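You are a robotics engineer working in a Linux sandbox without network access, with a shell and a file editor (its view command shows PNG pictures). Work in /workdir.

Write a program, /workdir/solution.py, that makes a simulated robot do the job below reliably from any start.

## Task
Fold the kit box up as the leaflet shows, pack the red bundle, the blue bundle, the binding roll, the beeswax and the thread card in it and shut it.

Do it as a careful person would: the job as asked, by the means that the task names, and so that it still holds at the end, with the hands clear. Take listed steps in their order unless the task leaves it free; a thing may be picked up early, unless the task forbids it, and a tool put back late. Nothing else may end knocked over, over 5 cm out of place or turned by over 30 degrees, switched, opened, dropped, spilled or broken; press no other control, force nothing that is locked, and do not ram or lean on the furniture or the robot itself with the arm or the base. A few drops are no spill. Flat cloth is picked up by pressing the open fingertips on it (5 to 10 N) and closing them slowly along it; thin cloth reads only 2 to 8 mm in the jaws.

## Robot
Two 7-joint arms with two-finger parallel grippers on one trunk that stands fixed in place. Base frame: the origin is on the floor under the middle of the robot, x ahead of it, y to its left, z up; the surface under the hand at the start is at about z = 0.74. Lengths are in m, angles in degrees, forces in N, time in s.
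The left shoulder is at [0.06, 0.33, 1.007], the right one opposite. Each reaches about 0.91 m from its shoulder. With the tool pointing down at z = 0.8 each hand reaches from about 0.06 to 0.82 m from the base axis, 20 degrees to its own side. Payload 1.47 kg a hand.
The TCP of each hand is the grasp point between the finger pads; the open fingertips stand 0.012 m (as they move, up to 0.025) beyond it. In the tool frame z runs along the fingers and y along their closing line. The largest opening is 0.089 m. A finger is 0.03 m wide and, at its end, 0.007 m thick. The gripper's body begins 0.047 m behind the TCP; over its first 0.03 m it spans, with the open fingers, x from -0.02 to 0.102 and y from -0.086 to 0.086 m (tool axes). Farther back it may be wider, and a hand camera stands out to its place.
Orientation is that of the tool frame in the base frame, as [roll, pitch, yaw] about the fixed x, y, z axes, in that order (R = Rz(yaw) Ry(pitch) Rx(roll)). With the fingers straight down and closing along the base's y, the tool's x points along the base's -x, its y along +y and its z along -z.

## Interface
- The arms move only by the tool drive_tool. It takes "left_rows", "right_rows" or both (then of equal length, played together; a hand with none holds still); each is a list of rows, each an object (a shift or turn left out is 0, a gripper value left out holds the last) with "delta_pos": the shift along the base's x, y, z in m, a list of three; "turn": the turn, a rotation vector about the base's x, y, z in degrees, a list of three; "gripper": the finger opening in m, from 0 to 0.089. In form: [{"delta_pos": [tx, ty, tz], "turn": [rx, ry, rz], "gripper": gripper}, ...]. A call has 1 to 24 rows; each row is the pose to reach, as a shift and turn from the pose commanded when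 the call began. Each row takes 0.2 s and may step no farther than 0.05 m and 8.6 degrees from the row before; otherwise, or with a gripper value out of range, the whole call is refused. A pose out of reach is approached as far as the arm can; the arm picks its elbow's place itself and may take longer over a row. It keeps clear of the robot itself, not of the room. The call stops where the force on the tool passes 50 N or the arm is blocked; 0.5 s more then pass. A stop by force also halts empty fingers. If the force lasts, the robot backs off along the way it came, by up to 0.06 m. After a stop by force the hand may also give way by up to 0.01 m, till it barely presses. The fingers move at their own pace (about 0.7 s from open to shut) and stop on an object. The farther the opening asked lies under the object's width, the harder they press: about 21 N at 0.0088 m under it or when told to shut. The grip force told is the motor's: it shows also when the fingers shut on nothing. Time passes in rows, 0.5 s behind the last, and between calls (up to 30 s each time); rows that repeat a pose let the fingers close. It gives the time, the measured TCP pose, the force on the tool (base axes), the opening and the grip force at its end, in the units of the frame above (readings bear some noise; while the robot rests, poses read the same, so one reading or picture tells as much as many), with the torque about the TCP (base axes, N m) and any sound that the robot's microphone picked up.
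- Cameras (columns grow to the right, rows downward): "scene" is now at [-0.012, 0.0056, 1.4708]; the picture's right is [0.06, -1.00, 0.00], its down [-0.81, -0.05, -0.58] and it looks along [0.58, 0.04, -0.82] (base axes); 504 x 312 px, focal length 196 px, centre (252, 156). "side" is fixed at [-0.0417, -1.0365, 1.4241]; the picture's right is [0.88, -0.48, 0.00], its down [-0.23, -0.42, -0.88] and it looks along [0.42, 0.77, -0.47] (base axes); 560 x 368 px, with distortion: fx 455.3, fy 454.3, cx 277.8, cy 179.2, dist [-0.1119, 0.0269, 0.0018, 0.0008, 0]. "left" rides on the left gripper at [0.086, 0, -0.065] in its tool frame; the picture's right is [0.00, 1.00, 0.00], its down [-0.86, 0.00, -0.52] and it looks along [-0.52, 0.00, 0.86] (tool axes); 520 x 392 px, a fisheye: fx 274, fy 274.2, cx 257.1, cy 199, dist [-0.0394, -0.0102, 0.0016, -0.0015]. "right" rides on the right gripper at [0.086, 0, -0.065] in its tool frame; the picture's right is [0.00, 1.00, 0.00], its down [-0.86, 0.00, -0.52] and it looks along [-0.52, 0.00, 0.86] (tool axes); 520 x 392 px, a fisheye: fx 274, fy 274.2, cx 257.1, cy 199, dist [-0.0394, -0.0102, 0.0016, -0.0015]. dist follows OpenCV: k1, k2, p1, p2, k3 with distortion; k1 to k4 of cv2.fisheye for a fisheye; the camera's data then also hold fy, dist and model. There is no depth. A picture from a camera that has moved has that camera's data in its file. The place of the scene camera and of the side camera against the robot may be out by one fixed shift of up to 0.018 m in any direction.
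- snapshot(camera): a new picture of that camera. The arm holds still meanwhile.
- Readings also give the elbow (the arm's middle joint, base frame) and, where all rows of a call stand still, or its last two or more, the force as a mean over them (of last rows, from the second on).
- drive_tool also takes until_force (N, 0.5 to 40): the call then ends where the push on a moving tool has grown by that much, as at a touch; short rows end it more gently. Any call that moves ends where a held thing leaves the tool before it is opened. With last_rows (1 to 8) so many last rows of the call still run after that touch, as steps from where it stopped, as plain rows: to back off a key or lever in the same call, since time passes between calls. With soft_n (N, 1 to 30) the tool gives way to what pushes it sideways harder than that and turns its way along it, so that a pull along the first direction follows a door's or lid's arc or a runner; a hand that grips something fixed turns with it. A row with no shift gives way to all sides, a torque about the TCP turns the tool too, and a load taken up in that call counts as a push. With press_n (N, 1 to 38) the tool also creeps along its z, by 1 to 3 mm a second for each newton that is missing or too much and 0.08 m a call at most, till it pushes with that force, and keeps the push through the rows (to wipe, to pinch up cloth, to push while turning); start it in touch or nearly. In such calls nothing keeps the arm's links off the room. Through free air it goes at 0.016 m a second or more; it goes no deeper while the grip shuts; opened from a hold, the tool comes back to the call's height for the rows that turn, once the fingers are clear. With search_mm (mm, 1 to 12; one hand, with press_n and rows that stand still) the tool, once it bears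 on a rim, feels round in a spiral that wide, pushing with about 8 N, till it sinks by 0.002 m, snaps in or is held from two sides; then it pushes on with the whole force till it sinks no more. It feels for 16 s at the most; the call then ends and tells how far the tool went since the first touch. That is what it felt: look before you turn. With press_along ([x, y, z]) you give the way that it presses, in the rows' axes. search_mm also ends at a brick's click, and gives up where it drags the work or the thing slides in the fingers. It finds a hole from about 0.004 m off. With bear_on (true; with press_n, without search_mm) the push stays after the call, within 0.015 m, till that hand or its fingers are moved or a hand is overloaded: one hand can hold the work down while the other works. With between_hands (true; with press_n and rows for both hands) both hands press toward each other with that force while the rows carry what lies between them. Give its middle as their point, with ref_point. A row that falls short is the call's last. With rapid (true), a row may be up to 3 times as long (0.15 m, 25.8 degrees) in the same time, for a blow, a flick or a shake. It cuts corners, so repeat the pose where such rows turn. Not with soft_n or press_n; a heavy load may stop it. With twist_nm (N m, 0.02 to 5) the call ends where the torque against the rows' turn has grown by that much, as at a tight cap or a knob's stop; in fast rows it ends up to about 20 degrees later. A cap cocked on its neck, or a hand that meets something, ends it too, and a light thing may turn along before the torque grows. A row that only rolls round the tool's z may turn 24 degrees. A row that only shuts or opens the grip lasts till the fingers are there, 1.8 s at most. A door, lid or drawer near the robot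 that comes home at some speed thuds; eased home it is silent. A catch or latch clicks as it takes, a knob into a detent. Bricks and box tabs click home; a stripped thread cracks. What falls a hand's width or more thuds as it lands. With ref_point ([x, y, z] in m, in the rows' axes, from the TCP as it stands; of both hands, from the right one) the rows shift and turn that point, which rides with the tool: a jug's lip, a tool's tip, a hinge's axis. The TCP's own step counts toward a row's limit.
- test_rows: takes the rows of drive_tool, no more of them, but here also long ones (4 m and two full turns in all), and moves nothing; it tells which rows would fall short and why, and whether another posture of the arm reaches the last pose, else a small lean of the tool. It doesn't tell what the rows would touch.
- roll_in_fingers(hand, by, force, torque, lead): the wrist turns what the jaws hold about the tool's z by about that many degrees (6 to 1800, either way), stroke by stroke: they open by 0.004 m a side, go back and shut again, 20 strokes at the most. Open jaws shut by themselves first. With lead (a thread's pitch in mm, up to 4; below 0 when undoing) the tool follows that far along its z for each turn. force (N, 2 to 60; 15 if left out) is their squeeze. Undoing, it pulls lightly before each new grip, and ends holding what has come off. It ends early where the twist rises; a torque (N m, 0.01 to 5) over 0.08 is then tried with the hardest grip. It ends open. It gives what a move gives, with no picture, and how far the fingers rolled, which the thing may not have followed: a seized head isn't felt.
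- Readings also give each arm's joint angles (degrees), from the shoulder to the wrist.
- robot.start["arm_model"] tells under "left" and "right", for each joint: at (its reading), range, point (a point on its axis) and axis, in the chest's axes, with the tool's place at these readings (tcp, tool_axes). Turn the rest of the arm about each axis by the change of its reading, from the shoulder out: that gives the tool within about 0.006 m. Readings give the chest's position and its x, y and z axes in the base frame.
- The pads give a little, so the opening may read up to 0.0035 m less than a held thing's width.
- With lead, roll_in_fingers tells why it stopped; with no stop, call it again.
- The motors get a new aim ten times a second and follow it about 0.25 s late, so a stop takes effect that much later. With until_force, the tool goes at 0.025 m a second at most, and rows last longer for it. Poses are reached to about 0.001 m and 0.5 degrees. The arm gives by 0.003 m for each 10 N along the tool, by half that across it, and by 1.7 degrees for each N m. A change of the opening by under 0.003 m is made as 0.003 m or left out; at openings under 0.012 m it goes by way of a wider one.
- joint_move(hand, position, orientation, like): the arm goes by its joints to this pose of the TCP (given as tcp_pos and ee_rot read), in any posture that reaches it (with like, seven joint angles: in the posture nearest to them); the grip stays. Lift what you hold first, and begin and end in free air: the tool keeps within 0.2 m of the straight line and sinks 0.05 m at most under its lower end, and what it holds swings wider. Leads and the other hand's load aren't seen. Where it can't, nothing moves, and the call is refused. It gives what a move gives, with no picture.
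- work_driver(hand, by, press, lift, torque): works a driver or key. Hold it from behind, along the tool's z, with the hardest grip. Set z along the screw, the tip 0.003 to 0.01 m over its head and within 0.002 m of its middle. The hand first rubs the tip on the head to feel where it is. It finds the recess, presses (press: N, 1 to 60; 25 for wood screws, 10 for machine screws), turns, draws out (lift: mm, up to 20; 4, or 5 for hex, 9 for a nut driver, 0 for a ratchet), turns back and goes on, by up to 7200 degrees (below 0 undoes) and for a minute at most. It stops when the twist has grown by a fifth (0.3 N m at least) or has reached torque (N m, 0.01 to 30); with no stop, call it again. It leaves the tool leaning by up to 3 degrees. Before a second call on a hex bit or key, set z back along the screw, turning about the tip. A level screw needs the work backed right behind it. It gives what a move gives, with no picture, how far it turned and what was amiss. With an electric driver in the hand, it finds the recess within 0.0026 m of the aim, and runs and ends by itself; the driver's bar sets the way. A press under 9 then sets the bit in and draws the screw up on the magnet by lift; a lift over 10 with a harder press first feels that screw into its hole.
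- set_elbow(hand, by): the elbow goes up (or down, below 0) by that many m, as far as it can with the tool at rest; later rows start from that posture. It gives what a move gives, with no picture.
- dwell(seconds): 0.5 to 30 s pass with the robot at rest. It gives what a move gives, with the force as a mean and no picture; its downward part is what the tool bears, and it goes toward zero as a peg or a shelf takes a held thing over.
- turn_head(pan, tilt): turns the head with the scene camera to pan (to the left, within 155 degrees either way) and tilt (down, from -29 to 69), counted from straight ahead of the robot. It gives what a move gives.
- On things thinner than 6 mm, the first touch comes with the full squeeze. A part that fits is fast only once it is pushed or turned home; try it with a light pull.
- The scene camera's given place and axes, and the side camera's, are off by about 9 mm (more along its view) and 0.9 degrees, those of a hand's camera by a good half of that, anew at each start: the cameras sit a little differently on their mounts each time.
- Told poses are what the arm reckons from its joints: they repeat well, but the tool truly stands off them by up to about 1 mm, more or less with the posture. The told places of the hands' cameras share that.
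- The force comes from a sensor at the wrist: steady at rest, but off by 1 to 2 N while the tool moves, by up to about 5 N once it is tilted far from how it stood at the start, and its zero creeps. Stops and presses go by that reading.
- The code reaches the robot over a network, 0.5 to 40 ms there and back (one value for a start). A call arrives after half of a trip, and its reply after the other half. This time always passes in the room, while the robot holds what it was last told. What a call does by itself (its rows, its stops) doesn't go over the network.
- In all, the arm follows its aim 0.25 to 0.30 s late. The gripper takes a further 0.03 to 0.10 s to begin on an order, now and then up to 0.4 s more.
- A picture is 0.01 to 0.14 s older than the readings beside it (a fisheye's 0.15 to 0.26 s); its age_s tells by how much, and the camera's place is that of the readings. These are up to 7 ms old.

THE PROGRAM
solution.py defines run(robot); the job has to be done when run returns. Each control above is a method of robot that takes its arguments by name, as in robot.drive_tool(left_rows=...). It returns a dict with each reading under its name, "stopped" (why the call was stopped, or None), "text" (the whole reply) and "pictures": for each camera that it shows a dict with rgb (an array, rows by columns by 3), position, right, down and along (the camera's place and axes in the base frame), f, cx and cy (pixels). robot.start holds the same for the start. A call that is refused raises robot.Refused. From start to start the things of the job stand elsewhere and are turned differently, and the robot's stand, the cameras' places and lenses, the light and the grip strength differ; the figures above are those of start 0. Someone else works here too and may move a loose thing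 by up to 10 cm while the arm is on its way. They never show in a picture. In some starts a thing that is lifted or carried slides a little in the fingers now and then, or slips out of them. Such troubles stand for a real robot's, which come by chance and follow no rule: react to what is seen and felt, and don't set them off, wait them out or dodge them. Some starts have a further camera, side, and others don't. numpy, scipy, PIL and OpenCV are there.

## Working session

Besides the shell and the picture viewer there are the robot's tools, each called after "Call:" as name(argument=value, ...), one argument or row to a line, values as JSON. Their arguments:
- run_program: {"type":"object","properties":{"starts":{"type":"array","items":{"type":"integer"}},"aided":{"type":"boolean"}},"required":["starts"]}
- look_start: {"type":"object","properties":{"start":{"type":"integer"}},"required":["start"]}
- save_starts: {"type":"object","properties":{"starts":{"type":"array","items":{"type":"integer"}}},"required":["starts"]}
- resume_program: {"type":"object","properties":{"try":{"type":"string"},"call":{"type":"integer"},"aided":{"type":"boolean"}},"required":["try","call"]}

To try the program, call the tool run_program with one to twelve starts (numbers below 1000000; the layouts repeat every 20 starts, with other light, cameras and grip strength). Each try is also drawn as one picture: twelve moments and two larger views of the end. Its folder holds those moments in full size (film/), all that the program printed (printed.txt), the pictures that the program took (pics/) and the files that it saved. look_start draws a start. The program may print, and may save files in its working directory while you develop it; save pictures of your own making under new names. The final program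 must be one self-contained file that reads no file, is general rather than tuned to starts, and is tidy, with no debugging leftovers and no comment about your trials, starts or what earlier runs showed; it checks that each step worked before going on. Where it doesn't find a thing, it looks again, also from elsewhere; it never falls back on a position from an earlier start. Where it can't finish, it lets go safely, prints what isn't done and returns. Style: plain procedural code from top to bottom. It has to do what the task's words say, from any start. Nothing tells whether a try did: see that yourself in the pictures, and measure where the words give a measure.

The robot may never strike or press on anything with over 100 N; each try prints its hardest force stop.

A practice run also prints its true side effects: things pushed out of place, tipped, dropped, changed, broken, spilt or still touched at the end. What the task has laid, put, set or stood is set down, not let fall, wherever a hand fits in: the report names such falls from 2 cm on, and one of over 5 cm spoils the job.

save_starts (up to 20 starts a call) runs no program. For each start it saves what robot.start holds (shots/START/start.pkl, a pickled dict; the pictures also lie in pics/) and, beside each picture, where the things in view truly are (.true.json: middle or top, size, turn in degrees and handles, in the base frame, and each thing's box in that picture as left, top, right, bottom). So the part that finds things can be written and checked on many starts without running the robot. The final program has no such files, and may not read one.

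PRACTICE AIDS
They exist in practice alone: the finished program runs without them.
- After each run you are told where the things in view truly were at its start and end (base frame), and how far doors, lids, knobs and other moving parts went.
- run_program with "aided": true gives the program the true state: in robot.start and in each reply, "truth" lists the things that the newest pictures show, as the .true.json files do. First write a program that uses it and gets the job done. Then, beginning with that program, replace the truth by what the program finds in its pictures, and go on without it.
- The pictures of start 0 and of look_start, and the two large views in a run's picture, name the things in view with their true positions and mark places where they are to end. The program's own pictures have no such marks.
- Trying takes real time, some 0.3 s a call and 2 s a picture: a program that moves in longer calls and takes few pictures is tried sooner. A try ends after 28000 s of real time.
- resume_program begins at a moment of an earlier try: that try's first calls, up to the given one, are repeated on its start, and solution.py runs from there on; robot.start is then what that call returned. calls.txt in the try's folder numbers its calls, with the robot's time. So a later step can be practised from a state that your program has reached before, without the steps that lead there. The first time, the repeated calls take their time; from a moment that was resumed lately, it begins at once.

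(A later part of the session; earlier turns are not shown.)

```bash
cd /workdir && cat dev/src/30_fold.py
```

```text
# ---------------------------------------------------------------- folding
SPRING_BACK = 0.59      # a crease comes to rest at about this share of the angle that it was folded to


def hold(holder, place, lean, push, pusher_pose):
    """Bring both hands over their work and pin the card to the table with the holder's fingertips."""
    def pinning(height):
        return at(np.r_[place, height], -90 * own_side(holder), lean)
    bring_both({holder: pinning(0.12), other(holder): at_height(pusher_pose, 0.12)})
    locate()
    move(holder, [pinning(0.12), pinning(0.06), pinning(0.012)], step=0.02)
    tare(holder)
    bear_down(holder, push)


def edge_pose(edge, out, bearing, lean, opening=0.0):
    """The pose that has the leading edge of the fingertips at `edge`, the hand leaning along `out`."""
    half = FINGER + opening / 2
    return at(edge + half * np.r_[cos(lean) * out, -sin(lean)], bearing, lean * out, opening)


def on_panel(hinge, out, radius, angle, proud=0.0):
    """A point of a panel that lay along `out` and is folded by `angle`, `proud` of its middle plane on the outer side."""
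    return np.r_[hinge + out * (radius * cos(angle) + proud * sin(angle)),
                 BOARD / 2 + radius * sin(angle) - proud * cos(angle)]


def pry_up(hand, name, hinge, length, bearing, push=17.0):
    """Raise a flat panel by pressing on its cut edge and carrying that edge along its arc."""
    out = PANELS[name].out[:2]
    inward = -in_base(out)
    press = dict(press_n=push, press_along=inward.tolist())
    beside = edge_pose(np.r_[hinge + out * (length + 0.008), 0.012], out, bearing, -0.5)
    move(hand, [raised(beside, rig.goal[hand][2] - table.top), beside])
    if not touch_down(hand, 0.02):
        raise Setback("there is no table beside the card")
    # The arm gives in such a way that a push toward its shoulder lifts the fingertip off the table.
    shift(hand, 0.002 * inward - (0.0047 + 0.003 * inward[:2] @ toward(heading(SHOULDER[hand] - beside[:2]))) * UP)
    ease = 0.0
    for _ in range(6):
        play({hand: [moved(rig.goal[hand], ease * UP)] * 3}, **press)
        beyond = (rig.goal[hand][:3] - beside[:3]) @ inward - 0.008
        pushing, bearing_down = -force(hand) @ inward, force(hand)[2]
        dev_log("preload", hand)
        if beyond > 0.014 or pushing > 0.85 * push and bearing_down < 6:
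            break
        # While the fingertip bears hard on the table, friction there takes the push that is meant for the card.
        ease = np.clip((bearing_down - 3) * 0.0006, 0, 0.005) * (pushing > 0.5 * push)
    if beyond > 0.014 or pushing < 0.7 * push:
        raise Setback(f"the finger missed the edge of the {name}")
    box.middle = box.middle + inward[:2] * (beyond - 0.002)
    unload = bearing_down * 0.0005 * UP
    play({hand: [moved(rig.goal[hand], unload + length * (inward * (1 - cos(a)) + UP * sin(a))) for a in (0, 2, 5, 8, 12, 16, 20, 24)]}, **press)
    dev_log("lifted", hand)
    if -force(hand) @ inward < 0.4 * push:
        raise Setback(f"the finger slipped off the {name}")
    start = math.degrees(math.asin(np.clip((rig.goal[hand][2] - table.top) / length, 0, 1)))
    way = [moved(rig.goal[hand], length * (inward * (cos(start) - cos(a)) + UP * (sin(a) - sin(start)))) for a in np.linspace(start, 60, 8)[1:]]
    move(hand, way + way[-1:] * 2)
    dev_log("pried", hand)
    move(hand, [moved(way[k], -inward * gap) for k, gap in ((5, 0.005), (3, 0.012), (2, 0.022), (2, 0.022))])
    rig.goal[hand] = measured(hand)
    box.folds[name] = 31.0


def overfold(hand, hinge, out, length, bearing, angle):
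    """Push a raised panel over to `angle` and hold it there, so that it springs back to upright."""
    def pose(a):
        edge = on_panel(hinge, out, length - np.interp(a, (30, 70), (0, 0.007)), a, BOARD / 2) - UP * np.interp(a, (30, 70), (0.013, 0))
        return raised(edge_pose(edge, out, bearing, np.interp(a, (30, 110), (2, 20))), 0.005)
    outside = moved(pose(20), in_base(out) * 0.016)
    move(hand, [at_height(outside, rig.goal[hand][2] - table.top), outside])
    tare(hand)
    move(hand, [pose(a) for a in np.linspace(20, angle, 23)])
    wait(8)
    dev_log("overfolded", hand); dev_angles(hand)
    move(hand, [pose(a) for a in np.linspace(angle, 95, 5)] + [moved(pose(95), in_base(out) * 0.015 + 0.02 * UP)])


def fold_up(name, pusher, hinge, length, bearing, holding, angle, least, ears=()):
    """Crease a panel to `angle`, or farther until it rests at `least`; the other hand holds the card as `holding` says."""
    out = PANELS[name].out[:2]
    for _ in range(4):
        if box.folds[name] >= least:
            return
        hold(other(pusher), *holding, 32, edge_pose(np.r_[hinge + out * length, 0], out, bearing, 0))
        box.guesses = [{name: rest} | dict.fromkeys(ears, bend * (rest > 70)) for rest in range(0, 106, 6) for bend in (-8, -22)[:1 + bool(ears)]]
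        if box.folds[name] < 15:
            pry_up(pusher, name, hinge, length, bearing)
        overfold(pusher, hinge, out, length, bearing, angle)
        inspect()
        if box.folds[name] > least - 20:
            angle = min(angle + (least + 3 - box.folds[name]) / SPRING_BACK, 166)
    raise Setback(f"the {name} does not stay up")


def fold_side(side):
    pusher = box.front_hand if side > 0 else box.lid_hand
    own = own_side(pusher)
    fold_up(SIDES[side] + " side", pusher, vec(side * 0.0915, -own * 0.004), 0.0485, -90 * own,
            (vec(-side * 0.028, -own * 0.012), vec(-14 * side, -16 * own)), 153, 76, [SIDES[side] + " front ear", SIDES[side] + " back ear"])


def fold_wing(side):
    fold_up(SIDES[side] + " wing", box.lid_hand, vec(side * 0.087, -0.24), 0.0385, 90,
            (vec(-side * 0.028, -0.228), vec(-14 * side, 16)), 158, 83)


def fold_flap():
    fold_up("flap", box.lid_hand, vec(0, -0.3276), 0.0385, 0, (vec(0, -0.19), vec(0, 20)), 112, 50)


def fold_ears(end, angle=155):
    """Sweep the two ears at one end in round their hinges on the side walls."""
    hand, bearing = (box.front_hand if end > 0 else box.lid_hand), -90 * end

    def pose(a, gap=0.0):
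        along, inward = vec(-side * sin(a), end * cos(a)), vec(-side * cos(a), -end * sin(a))
        half = 0.015 * abs(inward @ toward(bearing)) + FINGER * abs(inward @ toward(bearing + 90))
        return at(np.r_[vec(side * 0.093, end * 0.0932) + 0.038 * along - inward * (half + BOARD / 2 + gap), 0.012], bearing, -10 * inward)
    ears = {side: f"{word} {'front' if end > 0 else 'back'} ear" for side, word in SIDES.items()}
    for _ in range(3):
        unfolded = {side: name for side, name in ears.items() if box.folds[name] < 75}
        if not unfolded:
            return
        hold(other(hand), vec(0, -0.05 * end), vec(0, -20 * end), 15, at(vec(0, 0.2 * end, 0), bearing))
        box.guesses = [dict(zip(unfolded.values(), rests)) for rests in product((90, -8, -22), repeat=len(unfolded))]
        for side in unfolded:
            travel(hand, pose(-30, 0.008), 0.07)
            tare(hand)
            move(hand, [pose(a) for a in np.linspace(-22, angle, 20)])
            wait(5)
            dev_log("ear", hand); dev_angles(hand)
            move(hand, [pose(angle - 20), at_height(pose(angle - 50), 0.03), at_height(pose(angle - 70), 0.07)])
        inspect()
    raise Setback("the ears do not stay in")


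def press_tabs_home():
    """With the rolled wall pinched, press on its top with the other hand and draw it down until both tabs click."""
    hand, presser = box.front_hand, box.lid_hand
    travel(presser, at(vec(-0.06, 0.093, 0.064), 90, (-28, 0)), 0.075)
    tare(presser)
    for push in (10, 20, 30):
        ease = (force(presser) - in_base(vec(0, 3))) * vec(0.0003, 0.0003, 0)
        play({presser: [moved(rig.goal[presser], ease)] * 8}, press_n=push, press_along=in_base(vec(-0.1, -0.3, -1)).tolist(), bear_on=True)
    dev_log('press', presser); dev_log('', hand); dev_angles(hand)
    for _ in range(7):
        move(hand, [moved(rig.goal[hand], -0.003 * UP)] * 3)
        dev_log('drag', hand)
        if rig.clicks >= 2:
            break
    dev_angles(hand)
    rig.goal[hand] = moved(measured(hand), 0.001 * UP)
    for gap in (0.0, 0.0135, 0.0, 0.0135, 0.0):
        move(hand, [opened(rig.goal[hand], gap)] * 4)
    if rig.clicks < 2:
        raise Setback("the front wall's tabs did not click home")


def roll_front():
    """Raise the front wall, roll the inner wall over the ears and press its tabs into the floor's slots."""
    hand, holder = box.front_hand, box.lid_hand
    out, hinge = vec(0, 1), vec(0, 0.0966)
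    lean, opening = 25, 0.042

    def pushing(v, z, gap=opening):
        return edge_pose(vec(0.04, v, z), out, 0, lean, gap)

    def raising(a):
        bend, reach = (np.interp(a, (0, 15, 40), values) for values in ((31, 50, 52), (0.0467, 0.043, 0.037)))
        drop = np.interp(a, (0, 4, 15, 40), (0.017, 0.012, 0.007, 0))
        top = on_panel(hinge, out, 0.0547, a)
        return pushing(top[1] + reach * cos(a + bend), top[2] + reach * sin(a + bend) - drop, np.interp(a, (25, 80), (0, opening)))

    def squeezing(a):
        tilt = lean * (1 - a / 90)
        inner = vec(0.0899 - 0.030 * cos(a) - 0.0015 * sin(a), 0.0515 - 0.030 * sin(a) + 0.0015 * cos(a))
        gap = (0.0985 - inner[0]) / cos(tilt)
        return at(np.r_[0.04, inner + gap / 2 * vec(cos(tilt), -sin(tilt))], 0, (0, tilt), gap)
    locked = [name for name in PANELS if name in FRONT or name.endswith(" side")]
    if "wall top" in box.settled:
        return
    hold(holder, vec(0, -0.05), vec(0, -20), 32, at(vec(0, 0.21, 0), 0))
    box.guesses = [dict(zip(FRONT, rests)) for rests in ((0, 0, 0), (0, 0, 31), (25, 5, 35), (52, 5, 45), (52, 28, 71), (90, 90, 90))]
    if box.folds["inner wall"] < 15:
        pry_up(hand, "inner wall", vec(0, 0.148), 0.05, 0)
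    lift(hand, 0.12)
    locate(hand)
    way = [raising(a) for a in (0, 2, 4, 7, 10, 15, *np.linspace(20, 90, 12))]
    outside = moved(way[0], in_base(out) * 0.015)
    move(hand, [at_height(outside, 0.1), outside])
    tare(hand)
    move(hand, way)
    dev_log('up', hand); dev_angles(hand)
    try:
        move(hand, [pushing(0.0966 - 0.040 * sin(a) + 0.0015 * cos(a), 0.0495 + 0.040 * cos(a) + 0.0015 * sin(a)) for a in np.linspace(55, 90, 5)])
        move(hand, [squeezing(a) for a in np.linspace(3, 90, 24)])
        move(hand, [opened(squeezing(90), 0.0)] * 8)
        dev_log('squeezed', hand); dev_angles(hand)
        if rig.reading[hand + "_gripper_width"] < 2 * BOARD:
            raise Setback("the front wall did not come up")
        press_tabs_home()
    finally:
        follow(hand, [opened(measured(hand), 0.03 if rig.clicks >= 2 else 0.08)] * 5)
    dev_log('seated', hand); dev_log('', holder); dev_angles(hand)
    lift(hand, 0.08)
    move(hand, [moved(rig.goal[hand], in_base(vec(0, 0.12, 0.04)))])
    lift(holder, 0.12)
    box.folds.update(dict.fromkeys(locked, 89.5))
    box.settled.update(locked)
    box.guesses = []
    inspect()


def swing_lid(down_to):
    """Take the lid by its flap, swing it up until the back wall stands, and let it go at the angle `down_to`."""
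    hand, holder = box.lid_hand, box.front_hand
    out, hinge = vec(0, -1), vec(0, -0.0966)
    perch = vec(-0.015, -0.007, BOARD)
    if THINGS["blue bundle"].packed:
        perch = np.r_[np.clip(in_box(THINGS["blue bundle"].place) + (0.015, 0), -0.04, 0.04), max(thing.top for thing in THINGS.values())]

    def pinning(above):
        return at(np.r_[perch[:2], perch[2] + above], 0, (0, 20))

    def straddling(above):
        crease = placed(panel_frames()["flap"], vec(0, -PANELS["flap"].crease))
        return at(vec(0, in_box(crease[:2])[1] - 0.005, crease[2] - table.top + above), 0, opening=0.05)

    def gripping(a, opening=0.0):
        lean = min(a * 0.6, 35)
        return at(on_panel(hinge, out, 0.231, a) + 0.012 * vec(0, sin(lean), cos(lean)), 0, (0, lean), opening)
    bring_both({holder: pinning(0.12), hand: straddling(0.12)})
    locate()
    first = math.degrees(math.asin(np.clip((straddling(0)[2] - table.top - BOARD) / 0.231, 0, 1)))
    move_both({holder: pinning(0.05), hand: straddling(0.05)}, {holder: pinning(0.01), hand: straddling(0.012)})
    tare(holder)
    bear_down(holder, 12)
    tare(hand)
    move(hand, [gripping(first, 0.02)] + [gripping(first)] * 5)
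    dev_log('grip', hand)
    if rig.reading[hand + "_gripper_width"] < 0.001:
        raise Setback("the fingers missed the flap")
    box.headroom = 0.26
    box.guesses = [{"back wall": rest, "lid": 0.1} for rest in range(1, 60, 4)]
    move(hand, [gripping(a) for a in (*np.arange(first + 2, 90, 3), 91)])
    wait(8)
    dev_log('raise', hand); dev_angles('scene')
    move(hand, [gripping(a) for a in np.linspace(88, down_to, round((88 - down_to) / 3) + 1)])
    if not down_to:
        wait(8)
    dev_log('lowered', hand); dev_angles('scene')
    move(hand, [gripping(down_to, 0.05)] * 4)
    shift(hand, -0.06 * tool_frame(rig.goal[hand])[1][:, 2])
    inspect()


def shut_lid():
    """Bring the lid over, tuck its flap in behind the front wall and press it down."""
    hand, tucker = box.lid_hand, box.front_hand
    out, hinge = vec(0, -1), vec(0, -0.0966)
    lean, opening = 35, 0.07

    def on_lid(a, radius):
        root = on_panel(hinge, out, 0.048, min(a, 90))
        return on_panel(root[:2], out, radius, a, BOARD / 2) + UP * (root[2] - BOARD / 2)

    def pushing(a):
        slope = max(a, 90 - lean)
        inset = np.interp(a, (108, 137), (0.02, 0.118))
        tilt = lean - max(0, a - 160)
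        gap = np.interp(a, (85, 115), (0, opening))
        contact = on_lid(a, 0.183) + inset * vec(0, cos(slope), -sin(slope))
        return edge_pose(contact + FINGER * vec(0, cos(tilt), sin(tilt)) * np.clip((a - 135) / 20, 0, 1), out, 0, tilt, gap)

    def tucking(a, bend, radius=0.02):
        root = on_lid(a, 0.183) + vec(0, sin(a), cos(a)) * BOARD / 2
        return edge_pose(on_panel(root[:2], out, radius, a + bend, BOARD / 2) + UP * (root[2] - BOARD / 2), -out, 0, 25)

    def pinning(height):
        return edge_pose(vec(0, 0.09, height), -out, 0, 30)

    def bring_over_by_edge():
        def behind():
            return moved(pushing(20), in_base(out) * 0.02)
        bring_both({tucker: pinning(0.16), hand: at_height(behind(), 0.25)})
        locate()
        move_both({tucker: pinning(0.066), hand: behind()})
        tare(tucker)
        play({tucker: [rig.goal[tucker]] * 10}, press_n=15, press_along=in_base(vec(0, -0.15, -1)).tolist(), bear_on=True)
        dev_log('pinned', tucker)
        if rig.goal[tucker][2] < table.top + 0.04:
            shift(tucker, -0.05 * tool_frame(rig.goal[tucker])[1][:, 2])
            raise Setback("the fingers slid off the front wall")
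        box.headroom, box.guesses = 0.28, guesses
        tare(hand)
        move(hand, [pushing(a) for a in np.arange(20, 139, 3)])
        dev_log('shut', hand); dev_angles('scene', tucker, hand)
        move(tucker, [moved(rig.goal[tucker], in_base(vec(0, 0.006, 0.015))), aside])
        move(hand, [pushing(a) for a in np.arange(140, 161, 2)])

    def bring_over_by_root():
        """A lid that has been down before stands tall; it is pushed low, against a finger before the front wall."""
        behind = moved(pushing(160), in_base(out) * 0.13)
        bring_both({tucker: edge_pose(vec(0, 0.11, 0.015), -out, 0, 30), hand: behind})
        move(tucker, [edge_pose(vec(0, 0.1, 0.015), -out, 0, 30)])
        box.guesses = guesses
        tare(hand)
        move(hand, [moved(pushing(160), in_base(out) * 0.004)], step=0.005)
        dev_log('root', hand); dev_angles('scene', tucker, hand)
        move(tucker, [aside])
        move(hand, [pushing(160)])
    guesses = [{"back wall": wall, "lid": lid, "flap": flap} for wall, lid, flap in
               ((90, 92, 88), (88, 82, 80), (85, 72, 70), (75, 60, 60), (58, 45, 60), (50, 52, 50), (45, 27, 60), (38, 12, 60), (32, 1, 60))]
    aside = edge_pose(vec(0, 0.15, 0.08), -out, 0, 25)
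    if box.folds["lid"] > 30:
        bring_over_by_root()
    else:
        if box.folds["back wall"] + box.folds["lid"] < 22:
            swing_lid(55)
        box.settled.update(set(PANELS) - {"back wall", "lid"})
        bring_over_by_edge()
    dev_log('shut 160', hand); dev_angles('scene', tucker, hand)
    move(tucker, [moved(tucking(160, 35), in_base(vec(0, 0.01, 0.01)))])
    tare(tucker)
    move(tucker, [tucking(160, b) for b in np.arange(35, 126, 5)])
    dev_log('tuck', tucker); dev_log('   ', hand); dev_angles('scene', tucker, hand)
    angles = np.arange(161, 171)
    play({tucker: [tucking(a, 125 - (a - 160)) for a in angles], hand: [pushing(a) for a in angles]})
    dev_log('down', tucker); dev_log('   ', hand); dev_angles('scene', tucker, hand)
    move(tucker, [moved(rig.goal[tucker], in_base(by)) for by in (vec(0, 0.03, 0.005), vec(0, 0.06, 0.05))])
    move(hand, [pushing(a) for a in np.arange(171, 183)])
    wait(10)
    dev_log('shut', hand); dev_angles('scene', tucker, hand)
    move(hand, [moved(rig.goal[hand], in_base(by)) for by in (vec(0, -0.001, 0.008), vec(0, -0.006, 0.03))])
    inspect()
    if box.folds["back wall"] + box.folds["lid"] < 170:
        raise Setback("the lid does not stay shut")
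```

```bash
cd /workdir && cat dev/src/28_stock.py dev/src/80_dev.py dev/droptest.sh dev/resume.py
```

```text
# ---------------------------------------------------------------- taking stock

def survey(along=0.0, across=0.0):
    """Pictures of the whole table from both hands; the arguments shift the places that they are taken from."""
    views = []
    stations = [{hand: vec(0.5 + along, 0.07 + across + out * side, table.top + 0.26, -90 * side, 0, lean * side, 0)
                 for hand, side in OUTWARD.items()} for out, lean in ((0.38, -3), (0.17, 8))]
    for hand in HANDS:
        if table.edge is not None:
            travel(hand, stations[0][hand], max(box.headroom, 0.15))
    for station in stations:
        move_both(station)
        views += look(*HANDS)
        for hand in HANDS:
            square_up(hand)
    return views


def find_things(views):
    """Find all that is not yet packed, looking again from elsewhere for what does not show."""
    missing = [name for name, thing in THINGS.items() if not thing.packed]
    for name in set(THINGS) - set(missing):
        find_thing(views, name, box.middle - 0.09, box.middle + 0.09)
    for offset in ((-0.08, 0.08), (0.06, -0.08), (0.0, 0.16), None):
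        missing = [name for name in missing if not find_thing(views, name, (0, -1), (2, 1))]
        if not missing:
            return
        if offset:
            views = survey(*offset)
    raise Setback("not to be found: " + ", ".join(missing))


def study_blank():
    """Find the flat blank, feel the table's height and learn from the blank how the cameras sit."""
    views = survey()
    find_table(views)
    find_leaflet(views)
    box.mirror, box.turn = 1, 0.0
    search_box(views, np.arange(0, 360, 4))
    if abs(box.turn) > 90:
        box.mirror, box.turn = -1, wrap(box.turn + 180)
    box.front_hand, box.lid_hand = HANDS[::box.mirror]
    if sum(outline_agreement(views)) < 20:
        raise Setback("the blank is not to be found")
    near = []
    centre, axis = at(vec(0, -0.083, 0), 0)[:2], toward(box.turn + 90)
    for bearing, height in ((-90, 0.13), (80, 0.13), (0, 0.17)):
        move_both({hand: np.r_[centre + 0.16 * side * axis, table.top + height, bearing * side, 0, 4 * side, 0] for hand, side in OUTWARD.items()})
        near += look(*HANDS)
    move(box.front_hand, [at(vec(0, 0.06, 0.02), 0, (0, 4))])
    if not touch_down(box.front_hand, 0.035):
        raise Setback("there is no table under the blank")
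    table.top = rig.goal[box.front_hand][2] - BOARD
    lift(box.front_hand, box.headroom)
    if not fit_box(views + near, calibrate=True):
        raise Setback("the pictures of the blank do not agree")
    find_table(views)
    find_leaflet(views)
    find_things(views)


def locate(*hands):
    """Fit the box's place to new pictures from where the hands are."""
    views = look(*hands or HANDS)
    if not fit_box(views):
        raise Setback("the box does not lie as expected")
    return views


def recognise_box(views):
    """Fit the box and its folds to pictures that show all of it, searching for it if it has moved."""
    for search in (False, True):
        if search:
            search_box(views, np.arange(-40, 41, 4))
        guess_folds(views)
        if fit_box(views, [name for name, angle in box.folds.items() if angle and name not in box.settled and not (name.endswith(" ear") and angle > 75)]):
            top = max(placed(frame, PANELS[name].rim)[:, 2].max() for name, frame in panel_frames().items())
            box.headroom = max(0.12, top - table.top + 0.04)
            return
    raise Setback("the box is lost from sight")


def inspect():
    """Look the whole box over from two places above it, and note anything that has been moved into the way."""
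    height = max(box.headroom, 0.18)
    views = []
    for go, u, v in ((bring_both, -0.05, -0.05), (move_both, 0.05, 0.0)):
        go({box.front_hand: at(vec(u, v, height), -90, (0, 6)), box.lid_hand: at(vec(u - 0.02, v - 0.33, height), 0, (-10, -6))})
        views += look(*HANDS)
    recognise_box(views)
    box.guesses = []
    for name, thing in THINGS.items():
        if not thing.packed:
            find_thing(views[2:], name, box.middle - (0.22, 0.42), box.middle + (0.22, 0.42), 1.45)


def take_stock():
    """Find the box and all things anew."""
    views = survey()
    recognise_box(views)
    find_things(views)
    if box.guesses:
        inspect()


def slide_box(slack=1.0):
    """Slide the box to its place with the fingertips of both hands, if it is off by more than `slack` times what is usual."""
    def poses(height):
        return {hand: at(np.r_[place, height], -90 * own_side(hand), vec(0, 5 * own_side(hand)), 0.06) for hand, place in spots.items()}
    target = work_place()
    for _ in range(8):
        beside_wings = [at(vec(u, -0.24, 0), 0)[:3] for u in (0.15, -0.135)]
        if ((abs(np.r_[target - box.middle, box.turn]) < slack * vec(0.005, 0.02, 2.5)).all() and box.middle[0] > table.edge + 0.153
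                and gap_to_leaflet(beside_wings[0]) > 0.007 and beside_wings[1][0] > table.edge + 0.004):
            return
        slack = 1.0
        spots = {box.front_hand: vec(0, 0.03 if box.folds["inner wall"] else 0.16), box.lid_hand: vec(0, -0.26)}
        for place in spots.values():
            while at(np.r_[place, 0], 0)[0] < table.edge + 0.055 and place[0] < 0.06:
                place[0] += 0.01
        bring_both(poses(box.headroom))
        locate()
        move_both(poses(0.009))
        for hand in HANDS:
            tare(hand)
        play({hand: [rig.goal[hand]] * 6 for hand in HANDS}, press_n=10, press_along=[0, 0, -1])
        start = np.r_[box.middle, box.turn]
        change = np.r_[target, 0] - start
        change += 0.4 * np.clip(change, -vec(0.03, 0.03, 8), vec(0.03, 0.03, 8))
        ways = {hand: [] for hand in HANDS}
        count = math.ceil((np.linalg.norm(change[:2]) + 0.005 * abs(change[2])) / 0.006) + 1
        for place in np.linspace(start, start + change, count + 1)[1:]:
            box.middle, box.turn = place[:2], place[2]
            for hand in HANDS:
                ways[hand].append(within_reach(hand, poses(rig.goal[hand][2] - table.top)[hand]))
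        play(ways, press_n=10, press_along=[0, 0, -1])
        play({hand: [at_height(rig.goal[hand], height) for height in (0.02, 0.05)] for hand in HANDS})
        move_both(poses(0.18))
        views = look(*HANDS)
        search_box(views, np.arange(-16, 17, 2))
        recognise_box(views)
    raise Setback("the box does not slide to its place")


import pickle, copy, traceback, time as _time
np.set_printoptions(precision=4, suppress=True, linewidth=200)
TRUTH = {}; NOW = {}; DATA = []; MARKS = []; FITS = []; LAST = {}
def dev_name(n):
    n = n[8:].replace('lid flap', 'flap').replace('lid wing', 'wing')
    far, near = ('left', 'right') if getattr(box, 'mirror', 1) > 0 else ('right', 'left')
    return n.replace(far, 'far').replace(near, 'near')
def dev_truth(reply):
    now = {t['name']: t for t in reply.get('truth') or []}
    n = 'kit box leaflet'
    if n in now and n in TRUTH and abs(np.subtract(now[n]['centre'], TRUTH[n]['centre'])).max() > 0.0015: print('   !! LEAFLET', rig.reading['time'], TRUTH[n]['centre'], now[n]['centre'])
    TRUTH.update(now); return now
def dev_log(tag, hand):
    p = measured(hand); A = box_axes(); f = force(hand)
    print(f"   {tag} t={rig.reading['time']} {hand[0]}", np.round(np.r_[A.T @ (p[:2] - box.middle), p[2] - table.top] * 1000, 1), 'F', np.round(np.r_[A.T @ f[:2], f[2]], 1), rig.reading[hand + '_gripper_width'], dev_sound())
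def dev_sound():
    return ' '.join(l for l in rig.reading['text'].split('\n') if any(w in l for w in ('sound', 'click', 'thud', 'heard')))
def dev_changed():
    out = {}
    for n, v in TRUTH.items():
        if 'now' in v and n.startswith('kit') and abs(v['now'] - LAST.get(n, 0)) > 1.0: LAST[n] = out[dev_name(n)] = v['now']
    return out or ''
def dev_angles(*cams):
    if 'truth' not in rig.robot.start and not TRUTH or not DEV_ANGLES: return
    for c in cams or ('scene',): dev_truth(rig.robot.snapshot(camera=c))
    e = in_box(vec(*TRUTH['kit box']['centre'][:2])) * 1000 if 'kit box' in TRUTH else np.zeros(2)
    print('      true', dev_changed(), f'BOX {np.round(e)}' if abs(e).max() > 3 else '')
DEV_ANGLES = True
def dev_why(why):
    if 'as much as was asked' not in why:
        print('   !!', rig.reading['time'], why[:100], [l[:300] for l in rig.reading['text'].split('\n') if 'out of reach' in l])
def dev_lies(name):
    t = TRUTH.get(name)
    if t: print('   lies off slot', np.round((in_box(vec(*t['centre'][:2])) - SLOTS[name][:2]) * 1000, 1), round(t['centre'][2], 3))
JOINTS = []
def dev_joints(): JOINTS.append((rig.reading['time'], MARKS[-1]['k'], *(np.r_[rig.reading[h + '_joint angles'], rig.reading[h + '_elbow'], rig.reading[h + '_tcp_pos']] for h in HANDS)))
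def dev_elbow(hand, before):
    p = measured(hand) - rig.goal[hand]
    if abs(before[2]) > 50 or abs(rig.reading[hand + '_joint angles'][2]) > 20 or np.linalg.norm(p[:3]) > 0.003 or rig.reading['stopped']: print('   elbow', rig.reading['time'], hand, np.round(before[:3]), '->', np.round(rig.reading[hand + '_joint angles'][:3]), np.round(p[:3] * 1000, 1), rig.reading['stopped'] or '')
def dev_print(*a): print(*a)
def dev_refused(r): print('   !! refused', rig.reading['time'], str(r)[:200])
def dev_state():
    return copy.deepcopy(dict(box=vars(box), table=vars(table), rig={k: v for k, v in vars(rig).items() if k not in ('robot', 'reading')}, things={n: (t.place, t.turn, t.packed, t.fell, t.tumbled, t.tries, t.top) for n, t in THINGS.items()}))
def dev_restore(s):
    vars(box).update(s['box'])
    if 'hidden' in s['box'] and 'wall top' in box.hidden:
        box.settled = box.hidden | {'front wall', 'far side', 'near side'}; box.folds.update(dict.fromkeys(('front wall', 'far side', 'near side'), 89.5))
    vars(table).update(s['table']); table.back = s['table'].get('back', (table.edge or 0) + 0.68); vars(rig).update(s['rig'])
    for n, t in THINGS.items(): t.place, t.turn, t.packed, t.fell, t.tumbled, t.tries, t.top = (*s['things'][n], False, False, 0, 0.021)[:7]
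def dev_shot(hand):
    r = rig.robot.snapshot(camera=hand); dev_truth(r)
    DATA.append(dict(hand=hand, view=r['pictures'][hand], truth=r.get('truth'), time=rig.reading['time'], state=dev_state(), step=MARKS[-1]['step'] if MARKS else ''))
    return r['pictures'][hand]
def dev_fit(m, right, wrong, loose):
    FITS.append((len(m), float(np.median(abs(m)))))
    b = TRUTH.get('kit box'); e = ''
    if b: e = f"err {np.round((box.middle - b['centre'][:2]) * 1000, 1)} {wrap(box.turn - b['yaw'], 180):.1f}"
    if hasattr(rig, 'robot'): print(f"   fit#{len(DATA) - 1} {right}/{wrong} {FITS[-1][1]:.2f}px at {np.round(box.middle, 3)} {box.turn:.1f} {e}", dev_folds(loose), dev_changed())
def dev_folds(loose):
    true = {dev_name(n): v['now'] for n, v in TRUTH.items() if 'now' in v and n.startswith('kit')}
    return ' '.join(f"{''.join(w[0] for w in n.split())}={box.folds[n]:.0f}({true.get(n, 999):.0f})" for n in loose)
def dev_spot(name, score, place, turn, sure, tumbled=False):
    if sure == 1.45 and not (score > sure and np.linalg.norm(place - THINGS[name].place) > 0.01): return
    t = TRUTH.get(name); e = ''
    if t: e = f"err {np.round((place - t['centre'][:2]) * 1000, 1)} {wrap(turn - t['yaw'], min(90, THINGS[name].period / (2 if name == 'beeswax' else 1))):.0f}" + (f" tilt {t['tilt']} z {t['centre'][2]}" if t.get('tilt') or t['centre'][2] > 0.756 else '')
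    if hasattr(rig, 'robot'): print(f"   spot#{len(DATA) - 1} {name}{' TUMBLED' * tumbled} {score:.2f} {np.round(place, 3)} {e}", '' if score > sure - 0.3 * tumbled else 'NO')
def dev_run(robot, first=0, last=99, state=None):
    begin(robot)
    if state: dev_restore(pickle.loads(bytes.fromhex(state)))
    t0 = _time.time()
    import sys; out = sys.stdout; sys.stdout = open('log.txt', 'w')
    try:
        for k, (what, step) in list(enumerate(STEPS))[first:last + 1]:
            MARKS.append(dict(k=k, step=what, time=rig.reading['time'], state=dev_state()))
            print(f"{k} {what} t={rig.reading['time']} real={_time.time() - t0:.0f}")
            if not carry_out(what, step): break
    except Exception:
        print('\n'.join(l[:150] for l in traceback.format_exc().split('\n')[-12:] if '^^' not in l and '~~' not in l))
    finally:
        MARKS.append(dict(k=-1, step='end', time=rig.reading['time'], state=dev_state()))
        print('end', rig.reading['time'], f'real={_time.time() - t0:.0f}')
        pickle.dump(dict(data=DATA, truth=TRUTH, marks=MARKS, joints=JOINTS), open('data.pkl', 'wb'))
        sys.stdout.close(); sys.stdout = out
DEV_TROUBLES = [4]
def dev_trouble():
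    print('      at', [f'{f.name}:{f.lineno}' for f in traceback.extract_tb(__import__('sys').exc_info()[2])][1:], rig.reading['time'])
    DEV_TROUBLES[0] -= 1
    if DEV_TROUBLES[0] < 0: raise RuntimeError('enough')
#!/bin/bash
# droptest.sh RUN first last 'DROPS dict'
cd /workdir; python3 dev/resume.py $1 $2 $3; (echo "DROPS = $4"; cat dev/drops.py dev/t.py) > /tmp/t.py; dev/build.sh /tmp/t.py
# usage: resume.py RUN k|#pic [last] [body-file]  -> writes dev/t.py, prints the call number
import sys, pickle, re, subprocess
run, k = sys.argv[1], sys.argv[2]; last = sys.argv[3] if len(sys.argv) > 3 else 99
D = pickle.load(open(f'/workdir/runs/{run}/data.pkl', 'rb'))
calls = [l.split() for l in open(f'/workdir/runs/{run}/calls.txt').read().strip().split('\n')]
calls = [c for c in calls if c[0].isdigit()]
if k[0] == '#':
    m = D['data'][int(k[1:])]; first = [x['k'] for x in D['marks'] if x['step'] == m['step']][0]
else:
    first = int(k); m = [m for m in D['marks'] if m['k'] == first][0]
body = open(sys.argv[4]).read() + '\n' if len(sys.argv) > 4 else ''
pre = 'STEPS[%d] = ("x", experiment); globals().update(clear_work_room=lambda: None, slide_box=lambda s: None); DEV_TROUBLES[0] = 0; ' % first if body else ''
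open('/workdir/dev/t.py', 'w').write(body + f"def run(robot): {pre}dev_run(robot, {first}, {last}, '{pickle.dumps(m['state']).hex()}')\n")
subprocess.run('/workdir/dev/build.sh')
print('time', m['time'], [' '.join(c) for c in calls if abs(float(c[1]) - m['time']) < 0.25 and c[3] != 'snapshot'])
```

```bash
cd /workdir && cat dev/src/20_see.py
```

```text
# ---------------------------------------------------------------- pictures
UNSEEN, OTHER, MAT, CARD, WHITE, RED, BLUE, YELLOW, ORANGE, PURPLE = range(10)
BLOOM = 0.5                     # pixels by which bright card spreads over the darker mat
MAT_TINT = vec(-0.26, 0.23)     # log(red / green) and log(blue / green) of the table's mat


def as_view(hand, shot):
    """A hand camera's picture with its pixels sorted by colour; the mat serves as the white balance."""
    rgb = cv2.GaussianBlur(shot["rgb"].astype(np.float32), (0, 0), 0.7) + 4
    tint = np.log(rgb[..., ::2] / rgb[..., 1:2])
    mat = (tint[..., 0] < -0.12) & (tint[..., 1] > 0.1) & (rgb[..., 2] > 60)
    if mat.mean() > 0.04:
        rig.balance[hand] = np.median(tint[mat], axis=0) - MAT_TINT, np.median(rgb[mat][:, 1])
    cast, level = rig.balance[hand]
    red, blue = np.moveaxis(tint - cast, 2, 0)
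    light = rgb.max(axis=2) / level
    rows, columns = np.indices(light.shape)
    rules = {
        UNSEEN: (light < 0.3) | (rows > 335) | (np.hypot(rows - shot["cy"], columns - shot["cx"]) > 0.93 * shot["f"]),
        RED: (red > 0.55) & (abs(blue) < 0.3 * red),
        PURPLE: (red > 0.08) & (blue > 0.35),
        BLUE: (red < -0.1) & (blue > -red) & (blue > np.interp(light, (0.9, 1.4, 1.9), (0.45, 0.33, 0.22))) & (light > 0.75),
        MAT: (red < -0.05) & (blue > 0.03) & (blue - red > 0.14),
        WHITE: (abs(red) < 0.13) & (abs(blue) < 0.17) & (light > 1.25),
        YELLOW: (red > -0.17) & (blue < -0.3) & (blue < -4.2 * red),
        ORANGE: (red > 0.12) & (blue < -0.52) & (light > 1.15),
        CARD: (red > 0.085) & (blue < -0.17),
    }
    return SimpleNamespace(hand=hand, shot=shot, warmth=rgb[..., 0] - rgb[..., 2], green=rgb[..., 1],
                           colour=np.select(list(rules.values()), list(rules), OTHER).astype(np.uint8))


def look(*hands):
    """Let the arms come to rest and take a picture with each of these hands."""
    wait(0.6)
    for hand in hands:
        rig.goal[hand] = measured(hand)
    return [as_view(hand, dev_shot(hand)) for hand in hands]


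def camera_frame(view):
    """The camera's place and axes, corrected for how it truly sits on its mount."""
    axes = np.c_[view.shot["right"], view.shot["down"], view.shot["along"]]
    mount = rig.mount[view.hand]
    return view.shot["position"] + axes @ mount[:3], axes @ turned(mount[3:])


def project(view, points):
    """The pixels at which a fisheye picture shows these points."""
    place, axes = camera_frame(view)
    local = (points - place) @ axes
    aside = np.hypot(local[..., 0], local[..., 1]) + 1e-9
    angle = np.minimum(np.arctan2(aside, local[..., 2]), 1.4)
    stretch = angle * np.polyval(np.r_[view.shot["dist"][::-1], 1], angle ** 2) / aside
    return local[..., :2] * stretch[..., None] * (view.shot["f"], view.shot["fy"]) + (view.shot["cx"], view.shot["cy"])


def sample(image, pixels, order=0):
    return map_coordinates(image, [pixels[..., 1], pixels[..., 0]], order=order)


def grid(low, high, step):
    return np.stack(np.meshgrid(*(np.arange(a, b, step) for a, b in zip(low, high)), indexing="ij"), axis=-1)


def from_above(view, places, height):
    """The colours that the picture shows at these places of a level plane."""
    return sample(view.colour, project(view, np.dstack([places, np.full(places.shape[:2], table.top + height)])))


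def rated(colours, ratings, otherwise):
    """A number for each colour; what is unseen counts for nothing."""
    values = np.full(PURPLE + 1, otherwise, np.float32)
    values[[UNSEEN, *ratings]] = [0, *ratings.values()]
    return values[colours]


def spun(points, degrees):
    return points @ turned([0, 0, degrees])[:2, :2].T


def rectangle(length, width):
    return vec((1, 1), (-1, 1), (-1, -1), (1, -1)) * (length / 2, width / 2)


def best_match(places, layers, turns, margin):
    """Where and how turned a shape best covers high ratings and has low ones round it.

    Each layer is a map of ratings over `places` and the shape's polygons. Returns the score, the place and the turn.
    """
    step = places[1, 0, 0] - places[0, 0, 0]
    best = -np.inf, None, None
    for turn in turns:
        scores = 0
        for ratings, polygons in layers:
            half = math.ceil((max(np.linalg.norm(p, axis=1).max() for p in polygons) + margin) / step) + 1
            fine = np.zeros((6 * half + 3,) * 2, np.uint8)
            for polygon in polygons:
                cv2.fillPoly(fine, [np.round((spun(polygon, turn)[:, ::-1] / step + half) * 48 + 16).astype(np.int32)], 1, shift=4)
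            ring = (cv2.distanceTransform(1 - fine, cv2.DIST_L2, 3) < 3 * margin / step) & (fine == 0)
            stencil = 9 * cv2.resize(fine / fine.sum() - ring / ring.sum(), (2 * half + 1,) * 2, interpolation=cv2.INTER_AREA)
            scores = scores + cv2.filter2D(ratings, -1, stencil, borderType=cv2.BORDER_CONSTANT)
        peak = np.unravel_index(scores.argmax(), scores.shape)
        if scores[peak] > best[0]:
            best = float(scores[peak]), places[peak], float(turn)
    return best


# ---------------------------------------------------------------- the table, the leaflet and the loose things
LEAFLET = vec(0.193, 0.42, 0.265)   # depth, width and height of its sloping stand

# The outlines have the direction in which the fingers close as their x; `period` is the turn after which they look the same.
THINGS = {
    "red bundle": SimpleNamespace(colour=RED, outline=rectangle(0.048, 0.09), height=0.018, period=180, patterned=True),
    "blue bundle": SimpleNamespace(colour=BLUE, outline=rectangle(0.048, 0.09), height=0.018, period=180, patterned=True),
    "binding roll": SimpleNamespace(colour=YELLOW, outline=0.0242 * toward(np.arange(7.5, 360, 15)).T, height=0.02, period=15, patterned=False),
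    "beeswax": SimpleNamespace(colour=ORANGE, outline=0.025 * toward(np.arange(30, 360, 60)).T, height=0.018, period=60, patterned=True),
    "thread card": SimpleNamespace(colour=PURPLE, outline=rectangle(0.044, 0.056), height=0.016, period=180, patterned=True),
}


def find_table(views):
    """Measure where the mat ends on all four sides."""
    places = grid((0.1, -1.0), (1.2, 1.1), 0.004)
    seen = np.array([from_above(view, places, 0) for view in views])
    votes = rated(seen, {MAT: 1, YELLOW: 0, WHITE: 0, CARD: -0.1}, -1).sum(axis=0).clip(-1, 1)
    xs, ys = places[:, 0, 0], places[0, :, 1]
    tally = np.cumsum(votes[:, abs(ys - 0.07) < 0.55].sum(axis=1))
    table.edge, table.back = xs[tally[xs < 0.7].argmin()], xs[tally.argmax()]
    tally = np.cumsum(votes[abs(xs - table.edge - 0.17) < 0.13].sum(axis=0))
    table.right, table.left = ys[tally[ys < 0].argmin()], ys[tally.argmax()]


def find_leaflet(views):
    """Measure where the leaflet stands, by the line on which it meets the mat."""
    places = grid((table.edge + 0.2, -0.6), (table.edge + 0.9, 0.7), 0.005)
    seen = np.array([from_above(view, places, 0) for view in views])
    ratings = np.where((seen == MAT).any(axis=0), -1, (seen == WHITE).any(axis=0)).astype(np.float32)
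    foot = rectangle(0.08, LEAFLET[1]) + (0.04, 0)
    score, place, turn = best_match(places, [(ratings, [foot])], np.arange(-30, 31, 2), 0.02)
    if score > 0.35:
        table.leaflet = SimpleNamespace(place=place + toward(turn) * LEAFLET[0] / 2, turn=turn)


def spot(view, name, low, high, tumbled=False):
    """Look for a thing within a rectangle of the table, lying flat or else on edge. Returns the match's score, its place and its turn."""
    thing = THINGS[name]
    outline, height, period = thing.outline, thing.height * 0.7, thing.period
    if tumbled:
        outline, height, period = rectangle(thing.height, 1.8 * outline[:, 1].max()), 0.042, 180

    def match(places, turns):
        colours = from_above(view, places, height)
        step = places[1, 0, 0] - places[0, 0, 0]
        disc = cv2.getStructuringElement(cv2.MORPH_ELLIPSE, (2 * round(0.014 / step) + 1,) * 2)
        own = (colours == thing.colour) & ((places > (table.edge + 0.05 * tumbled, table.right)) & (places < (table.back, table.left))).all(axis=2)
        if thing.patterned:
            near = cv2.dilate(own.astype(np.uint8), disc)
            own = (cv2.erode(near, disc) > 0) | (near > 0) & (colours == WHITE)
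        ratings = np.where(own, 1, rated(colours, {}, -1))
        return best_match(places, [(ratings, [outline])], turns, 0.007)
    _, place, turn = match(grid(low, high, 0.004), np.arange(0, period, 15))
    return match(grid(place - 0.07, place + 0.07, 0.001), turn + np.arange(-16, 17, 2) * (period > 15))


def find_thing(views, name, low, high, sure=1.0):
    """Note where and how a thing lies, if one of the pictures shows it within this rectangle. Returns whether one does."""
    thing = THINGS[name]
    low, high = np.maximum(low, (table.edge, table.right)), np.minimum(high, (table.back, table.left))
    for tumbled in (False, True)[:1 + thing.fell]:
        score, place, turn = max((spot(view, name, low, high, tumbled) for view in views), key=lambda match: match[0])
        dev_spot(name, score, place, turn, sure, tumbled)
        if score > sure - 0.3 * tumbled:
            thing.place, thing.turn, thing.tumbled = place, turn, tumbled
            return True
    return False


# ---------------------------------------------------------------- the blank, panel by panel

def panel(parent, out, crease, corners, symmetric=False):
    """A panel that hangs on `parent` by a crease that far along `out`; lengths are given in mm."""
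    corners = vec(*corners) / 1000
    if symmetric:
        corners = np.r_[corners, corners[::-1] * (-1, 1)]
    points, runs = [], []
    for a, b in zip(corners, np.roll(corners, -1, axis=0)):
        count = math.ceil(np.linalg.norm(b - a) / 0.006)
        points += [a + (b - a) * (k + 0.5) / count for k in range(count)]
        runs += [(b - a) / np.linalg.norm(b - a)] * count
    rim = np.concatenate([np.linspace(a, b, 6)[:-1] for a, b in zip(corners, np.roll(corners, -1, axis=0))])
    return SimpleNamespace(parent=parent, out=vec(*out, 0), crease=crease / 1000, rim=rim, points=vec(*points), runs=vec(*runs))


BOARD = 0.003           # thickness of the card
SIDES = {1: "far", -1: "near"}
FRONT = ("front wall", "wall top", "inner wall")
PANELS = {
    "floor": panel(None, (0, 0), 0, [(91.5, -96.6), (91.5, 96.6)], True),
    "front wall": panel("floor", (0, 1), 96.6, [(93.5, 96.6), (93.5, 144.6)], True),
    "wall top": panel("front wall", (0, 1), 144.6, [(89.3, 144.6), (89.3, 151.3)], True),
    "inner wall": panel("wall top", (0, 1), 151.3, [(89.3, 151.3), (87, 198), (67, 198), (66, 200.8), (35, 200.8), (34, 198)], True),
    "back wall": panel("floor", (0, -1), 96.6, [(91.5, -96.6), (91.5, -144.6)], True),
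    "lid": panel("back wall", (0, -1), 144.6, [(87, -144.6), (87, -327.6)], True),
    "flap": panel("lid", (0, -1), 327.6, [(81.5, -327.6), (71, -366)], True),
}
for sign, word in SIDES.items():
    for part, hangs_on, way_out, distance, shape in (
            ("side", "floor", (sign, 0), 91.5, [(91.5, -94.5), (140, -94.5), (140, 94.5), (91.5, 94.5)]),
            ("front ear", word + " side", (0, 1), 93.2, [(95.8, 93.2), (138, 93.2), (138, 135), (127.5, 153.6), (95.8, 153.6)]),
            ("back ear", word + " side", (0, -1), 93.2, [(94.5, -93.2), (137.5, -93.2), (137, -130), (127, -148.5), (94.5, -148.5)]),
            ("wing", "lid", (sign, 0), 87, [(87, -150), (98.5, -154), (109, -164), (118, -177.5), (126, -192), (126, -305), (87, -320)])):
        PANELS[f"{word} {part}"] = panel(hangs_on, way_out, distance, [(sign * u, v) for u, v in shape])


def panel_frames():
    """For each panel the matrix and the shift that take a point of the flat blank to where it is now."""
    level = np.eye(3)
    level[:2, :2] = box_axes()
    frames = {"floor": (level, np.r_[box.middle, table.top + BOARD / 2])}
    for name, part in list(PANELS.items())[1:]:
        axes, origin = frames[part.parent]
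        bend, crease = turned(np.cross(part.out, UP) * box.folds[name]), part.out * part.crease
        frames[name] = axes @ bend, origin + axes @ (crease - bend @ crease)
    return frames


def placed(frame, flat, face=0.0):
    return flat @ frame[0][:, :2].T + frame[0][:, 2] * face * BOARD / 2 + frame[1]


def outline_points(view):
    """The points of the panels' edges that should stand out against the table in this picture.

    Returns their panels' numbers, their places on the flat blank, their pixels and their outward normals.
    """
    frames = panel_frames()
    covered = np.zeros(view.colour.shape, np.uint8)
    found = []
    for number, (name, part) in enumerate(PANELS.items()):
        for face in (-1, 1):
            cv2.fillPoly(covered, [np.round(16 * project(view, placed(frames[name], part.rim, face))).astype(np.int32)], 1, shift=4)
        lower, upper = (project(view, placed(frames[name], part.points, face)) for face in (-1, 1))
        along = project(view, placed(frames[name], part.points + 0.001 * part.runs, 1)) - upper
        for normal in (along[:, ::-1] * (1, -1), along[:, ::-1] * (-1, 1)):
            normal = normal / (np.linalg.norm(normal, axis=1, keepdims=True) + 1e-9)
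            face = np.sign(((upper - lower) * normal).sum(axis=1, keepdims=True))
            found.append(np.c_[np.full(len(face), number), part.points, face * BOARD / 2, np.where(face > 0, upper, lower), normal])
    found = np.concatenate(found)
    pixels, normals = found[:, 4:6], found[:, 6:]
    found = found[(sample(view.colour, pixels + 4 * normals) != UNSEEN) & (sample(view.colour, pixels - 4 * normals) != UNSEEN)
                  & (sum(sample(covered, pixels + gap * normals) for gap in (2.5, 5)) == 0)]
    return found[:, 0].astype(int), found[:, 1:4], found[:, 4:6], found[:, 6:]


def nearest_edges(view, pixels, normals, reach):
    """How far along each normal the picture changes from card to mat or tape; NaN where it doesn't within reach."""
    offsets = np.arange(-reach - 3, reach + 3.1, 0.25)
    line = pixels[:, None] + offsets[:, None] * normals[:, None]
    warmth, green, colour = sample(view.warmth, line, 1), sample(view.green, line, 1), sample(view.colour, line)
    to_mat = (warmth[:, 8:-16] - warmth[:, 16:-8]) * (colour[:, 24:] == MAT)
    to_tape = (green[:, 16:-8] - green[:, 8:-16]) * (colour[:, 24:] == YELLOW)
    step = (to_mat + 2 * to_tape) * np.isin(colour[:, :-24], (CARD, ORANGE))
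    best = np.arange(len(step)), step.argmax(axis=1)
    return np.where(step[best] > 12, offsets[12:-12][best[1]] - BLOOM * np.sign(to_mat[best] - to_tape[best]), np.nan)


def fit_box(views, loose=(), calibrate=False):
    """Fit the box's place, the angles of the `loose` folds and, if asked, the cameras' mounts to the outline in the pictures.

    Returns whether the pictures bear the result out.
    """
    def take(change):
        values = start + change * doubt
        box.middle, box.turn = values[:2], values[2]
        box.folds.update(zip(loose, values[3:]))
        if calibrate:
            rig.mount = dict(zip(HANDS, values[-12:].reshape(2, 6)))

    def misses(change):
        take(change)
        axes, origins = map(np.array, zip(*panel_frames().values()))
        return np.concatenate([((project(view, np.einsum("nij,nj->ni", axes[number], flat) + origins[number]) - pixels) * normals).sum(axis=1)
                               for view, number, flat, pixels, normals in matches] + [change])
    start = np.r_[box.middle, box.turn, [box.folds[name] for name in loose], np.ravel([rig.mount[hand] for hand in HANDS] * calibrate)]
    doubt = np.r_[0.004, 0.004, 1.5, [8.0] * len(loose), ([0.003] * 3 + [0.4] * 3) * 2 * calibrate]
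    change = np.zeros(len(start))
    for reach in (20, 12, 6, 3):
        matches = []
        for view in views:
            number, flat, pixels, normals = outline_points(view)
            offset = nearest_edges(view, pixels, normals, reach)
            kept = np.isfinite(offset)
            matches.append((view, number[kept], flat[kept], (pixels + offset[:, None] * normals)[kept], normals[kept]))
        change = least_squares(misses, change, loss="soft_l1", f_scale=0.7, max_nfev=12).x
        take(change)
    right, wrong = outline_agreement(views)
    dev_fit(misses(change), right, wrong, loose)
    if right >= 20 and wrong <= 0.12 * right:
        return True
    take(0.0)
    return False


def outline_agreement(views):
    """At how many points the pictures bear the box's outline out, and at how many they show the mat within it."""
    right = wrong = 0
    for view in views:
        _, _, pixels, normals = outline_points(view)
        inside, outside = (sample(view.colour, pixels + gap * normals) for gap in (-3, 3))
        right += np.sum(np.isin(inside, (CARD, ORANGE)) & np.isin(outside, (MAT, YELLOW)))
        wrong += np.sum(inside == MAT)
    return right, wrong


def guess_folds(views):
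    """Take that one of the guesses at the folds with which the outline agrees best."""
    def agreement(guess):
        box.folds.update(guess)
        return np.subtract(*outline_agreement(views))
    box.folds.update(max(box.guesses, key=agreement, default={}))


def search_box(views, turns):
    """Search the whole table for the box, folded as it is now and turned from where it was by one of `turns`."""
    places = grid((0.1, -0.7), (1.0, 0.8), 0.006)
    frames = panel_frames()
    layers = []
    for view in views:
        eye = camera_frame(view)[0]
        rims = [placed(frames[name], part.rim) - eye for name, part in PANELS.items()]
        shadows = [eye[:2] + rim[:, :2] * ((table.top - eye[2]) / np.minimum(rim[:, 2:], -0.1)) - box.middle for rim in rims]
        layers.append((rated(from_above(view, places, 0), {CARD: 1, MAT: -1}, 0), shadows))
    _, box.middle, turn = best_match(places, layers, turns, 0.02)
    box.turn = wrap(box.turn + turn)
```

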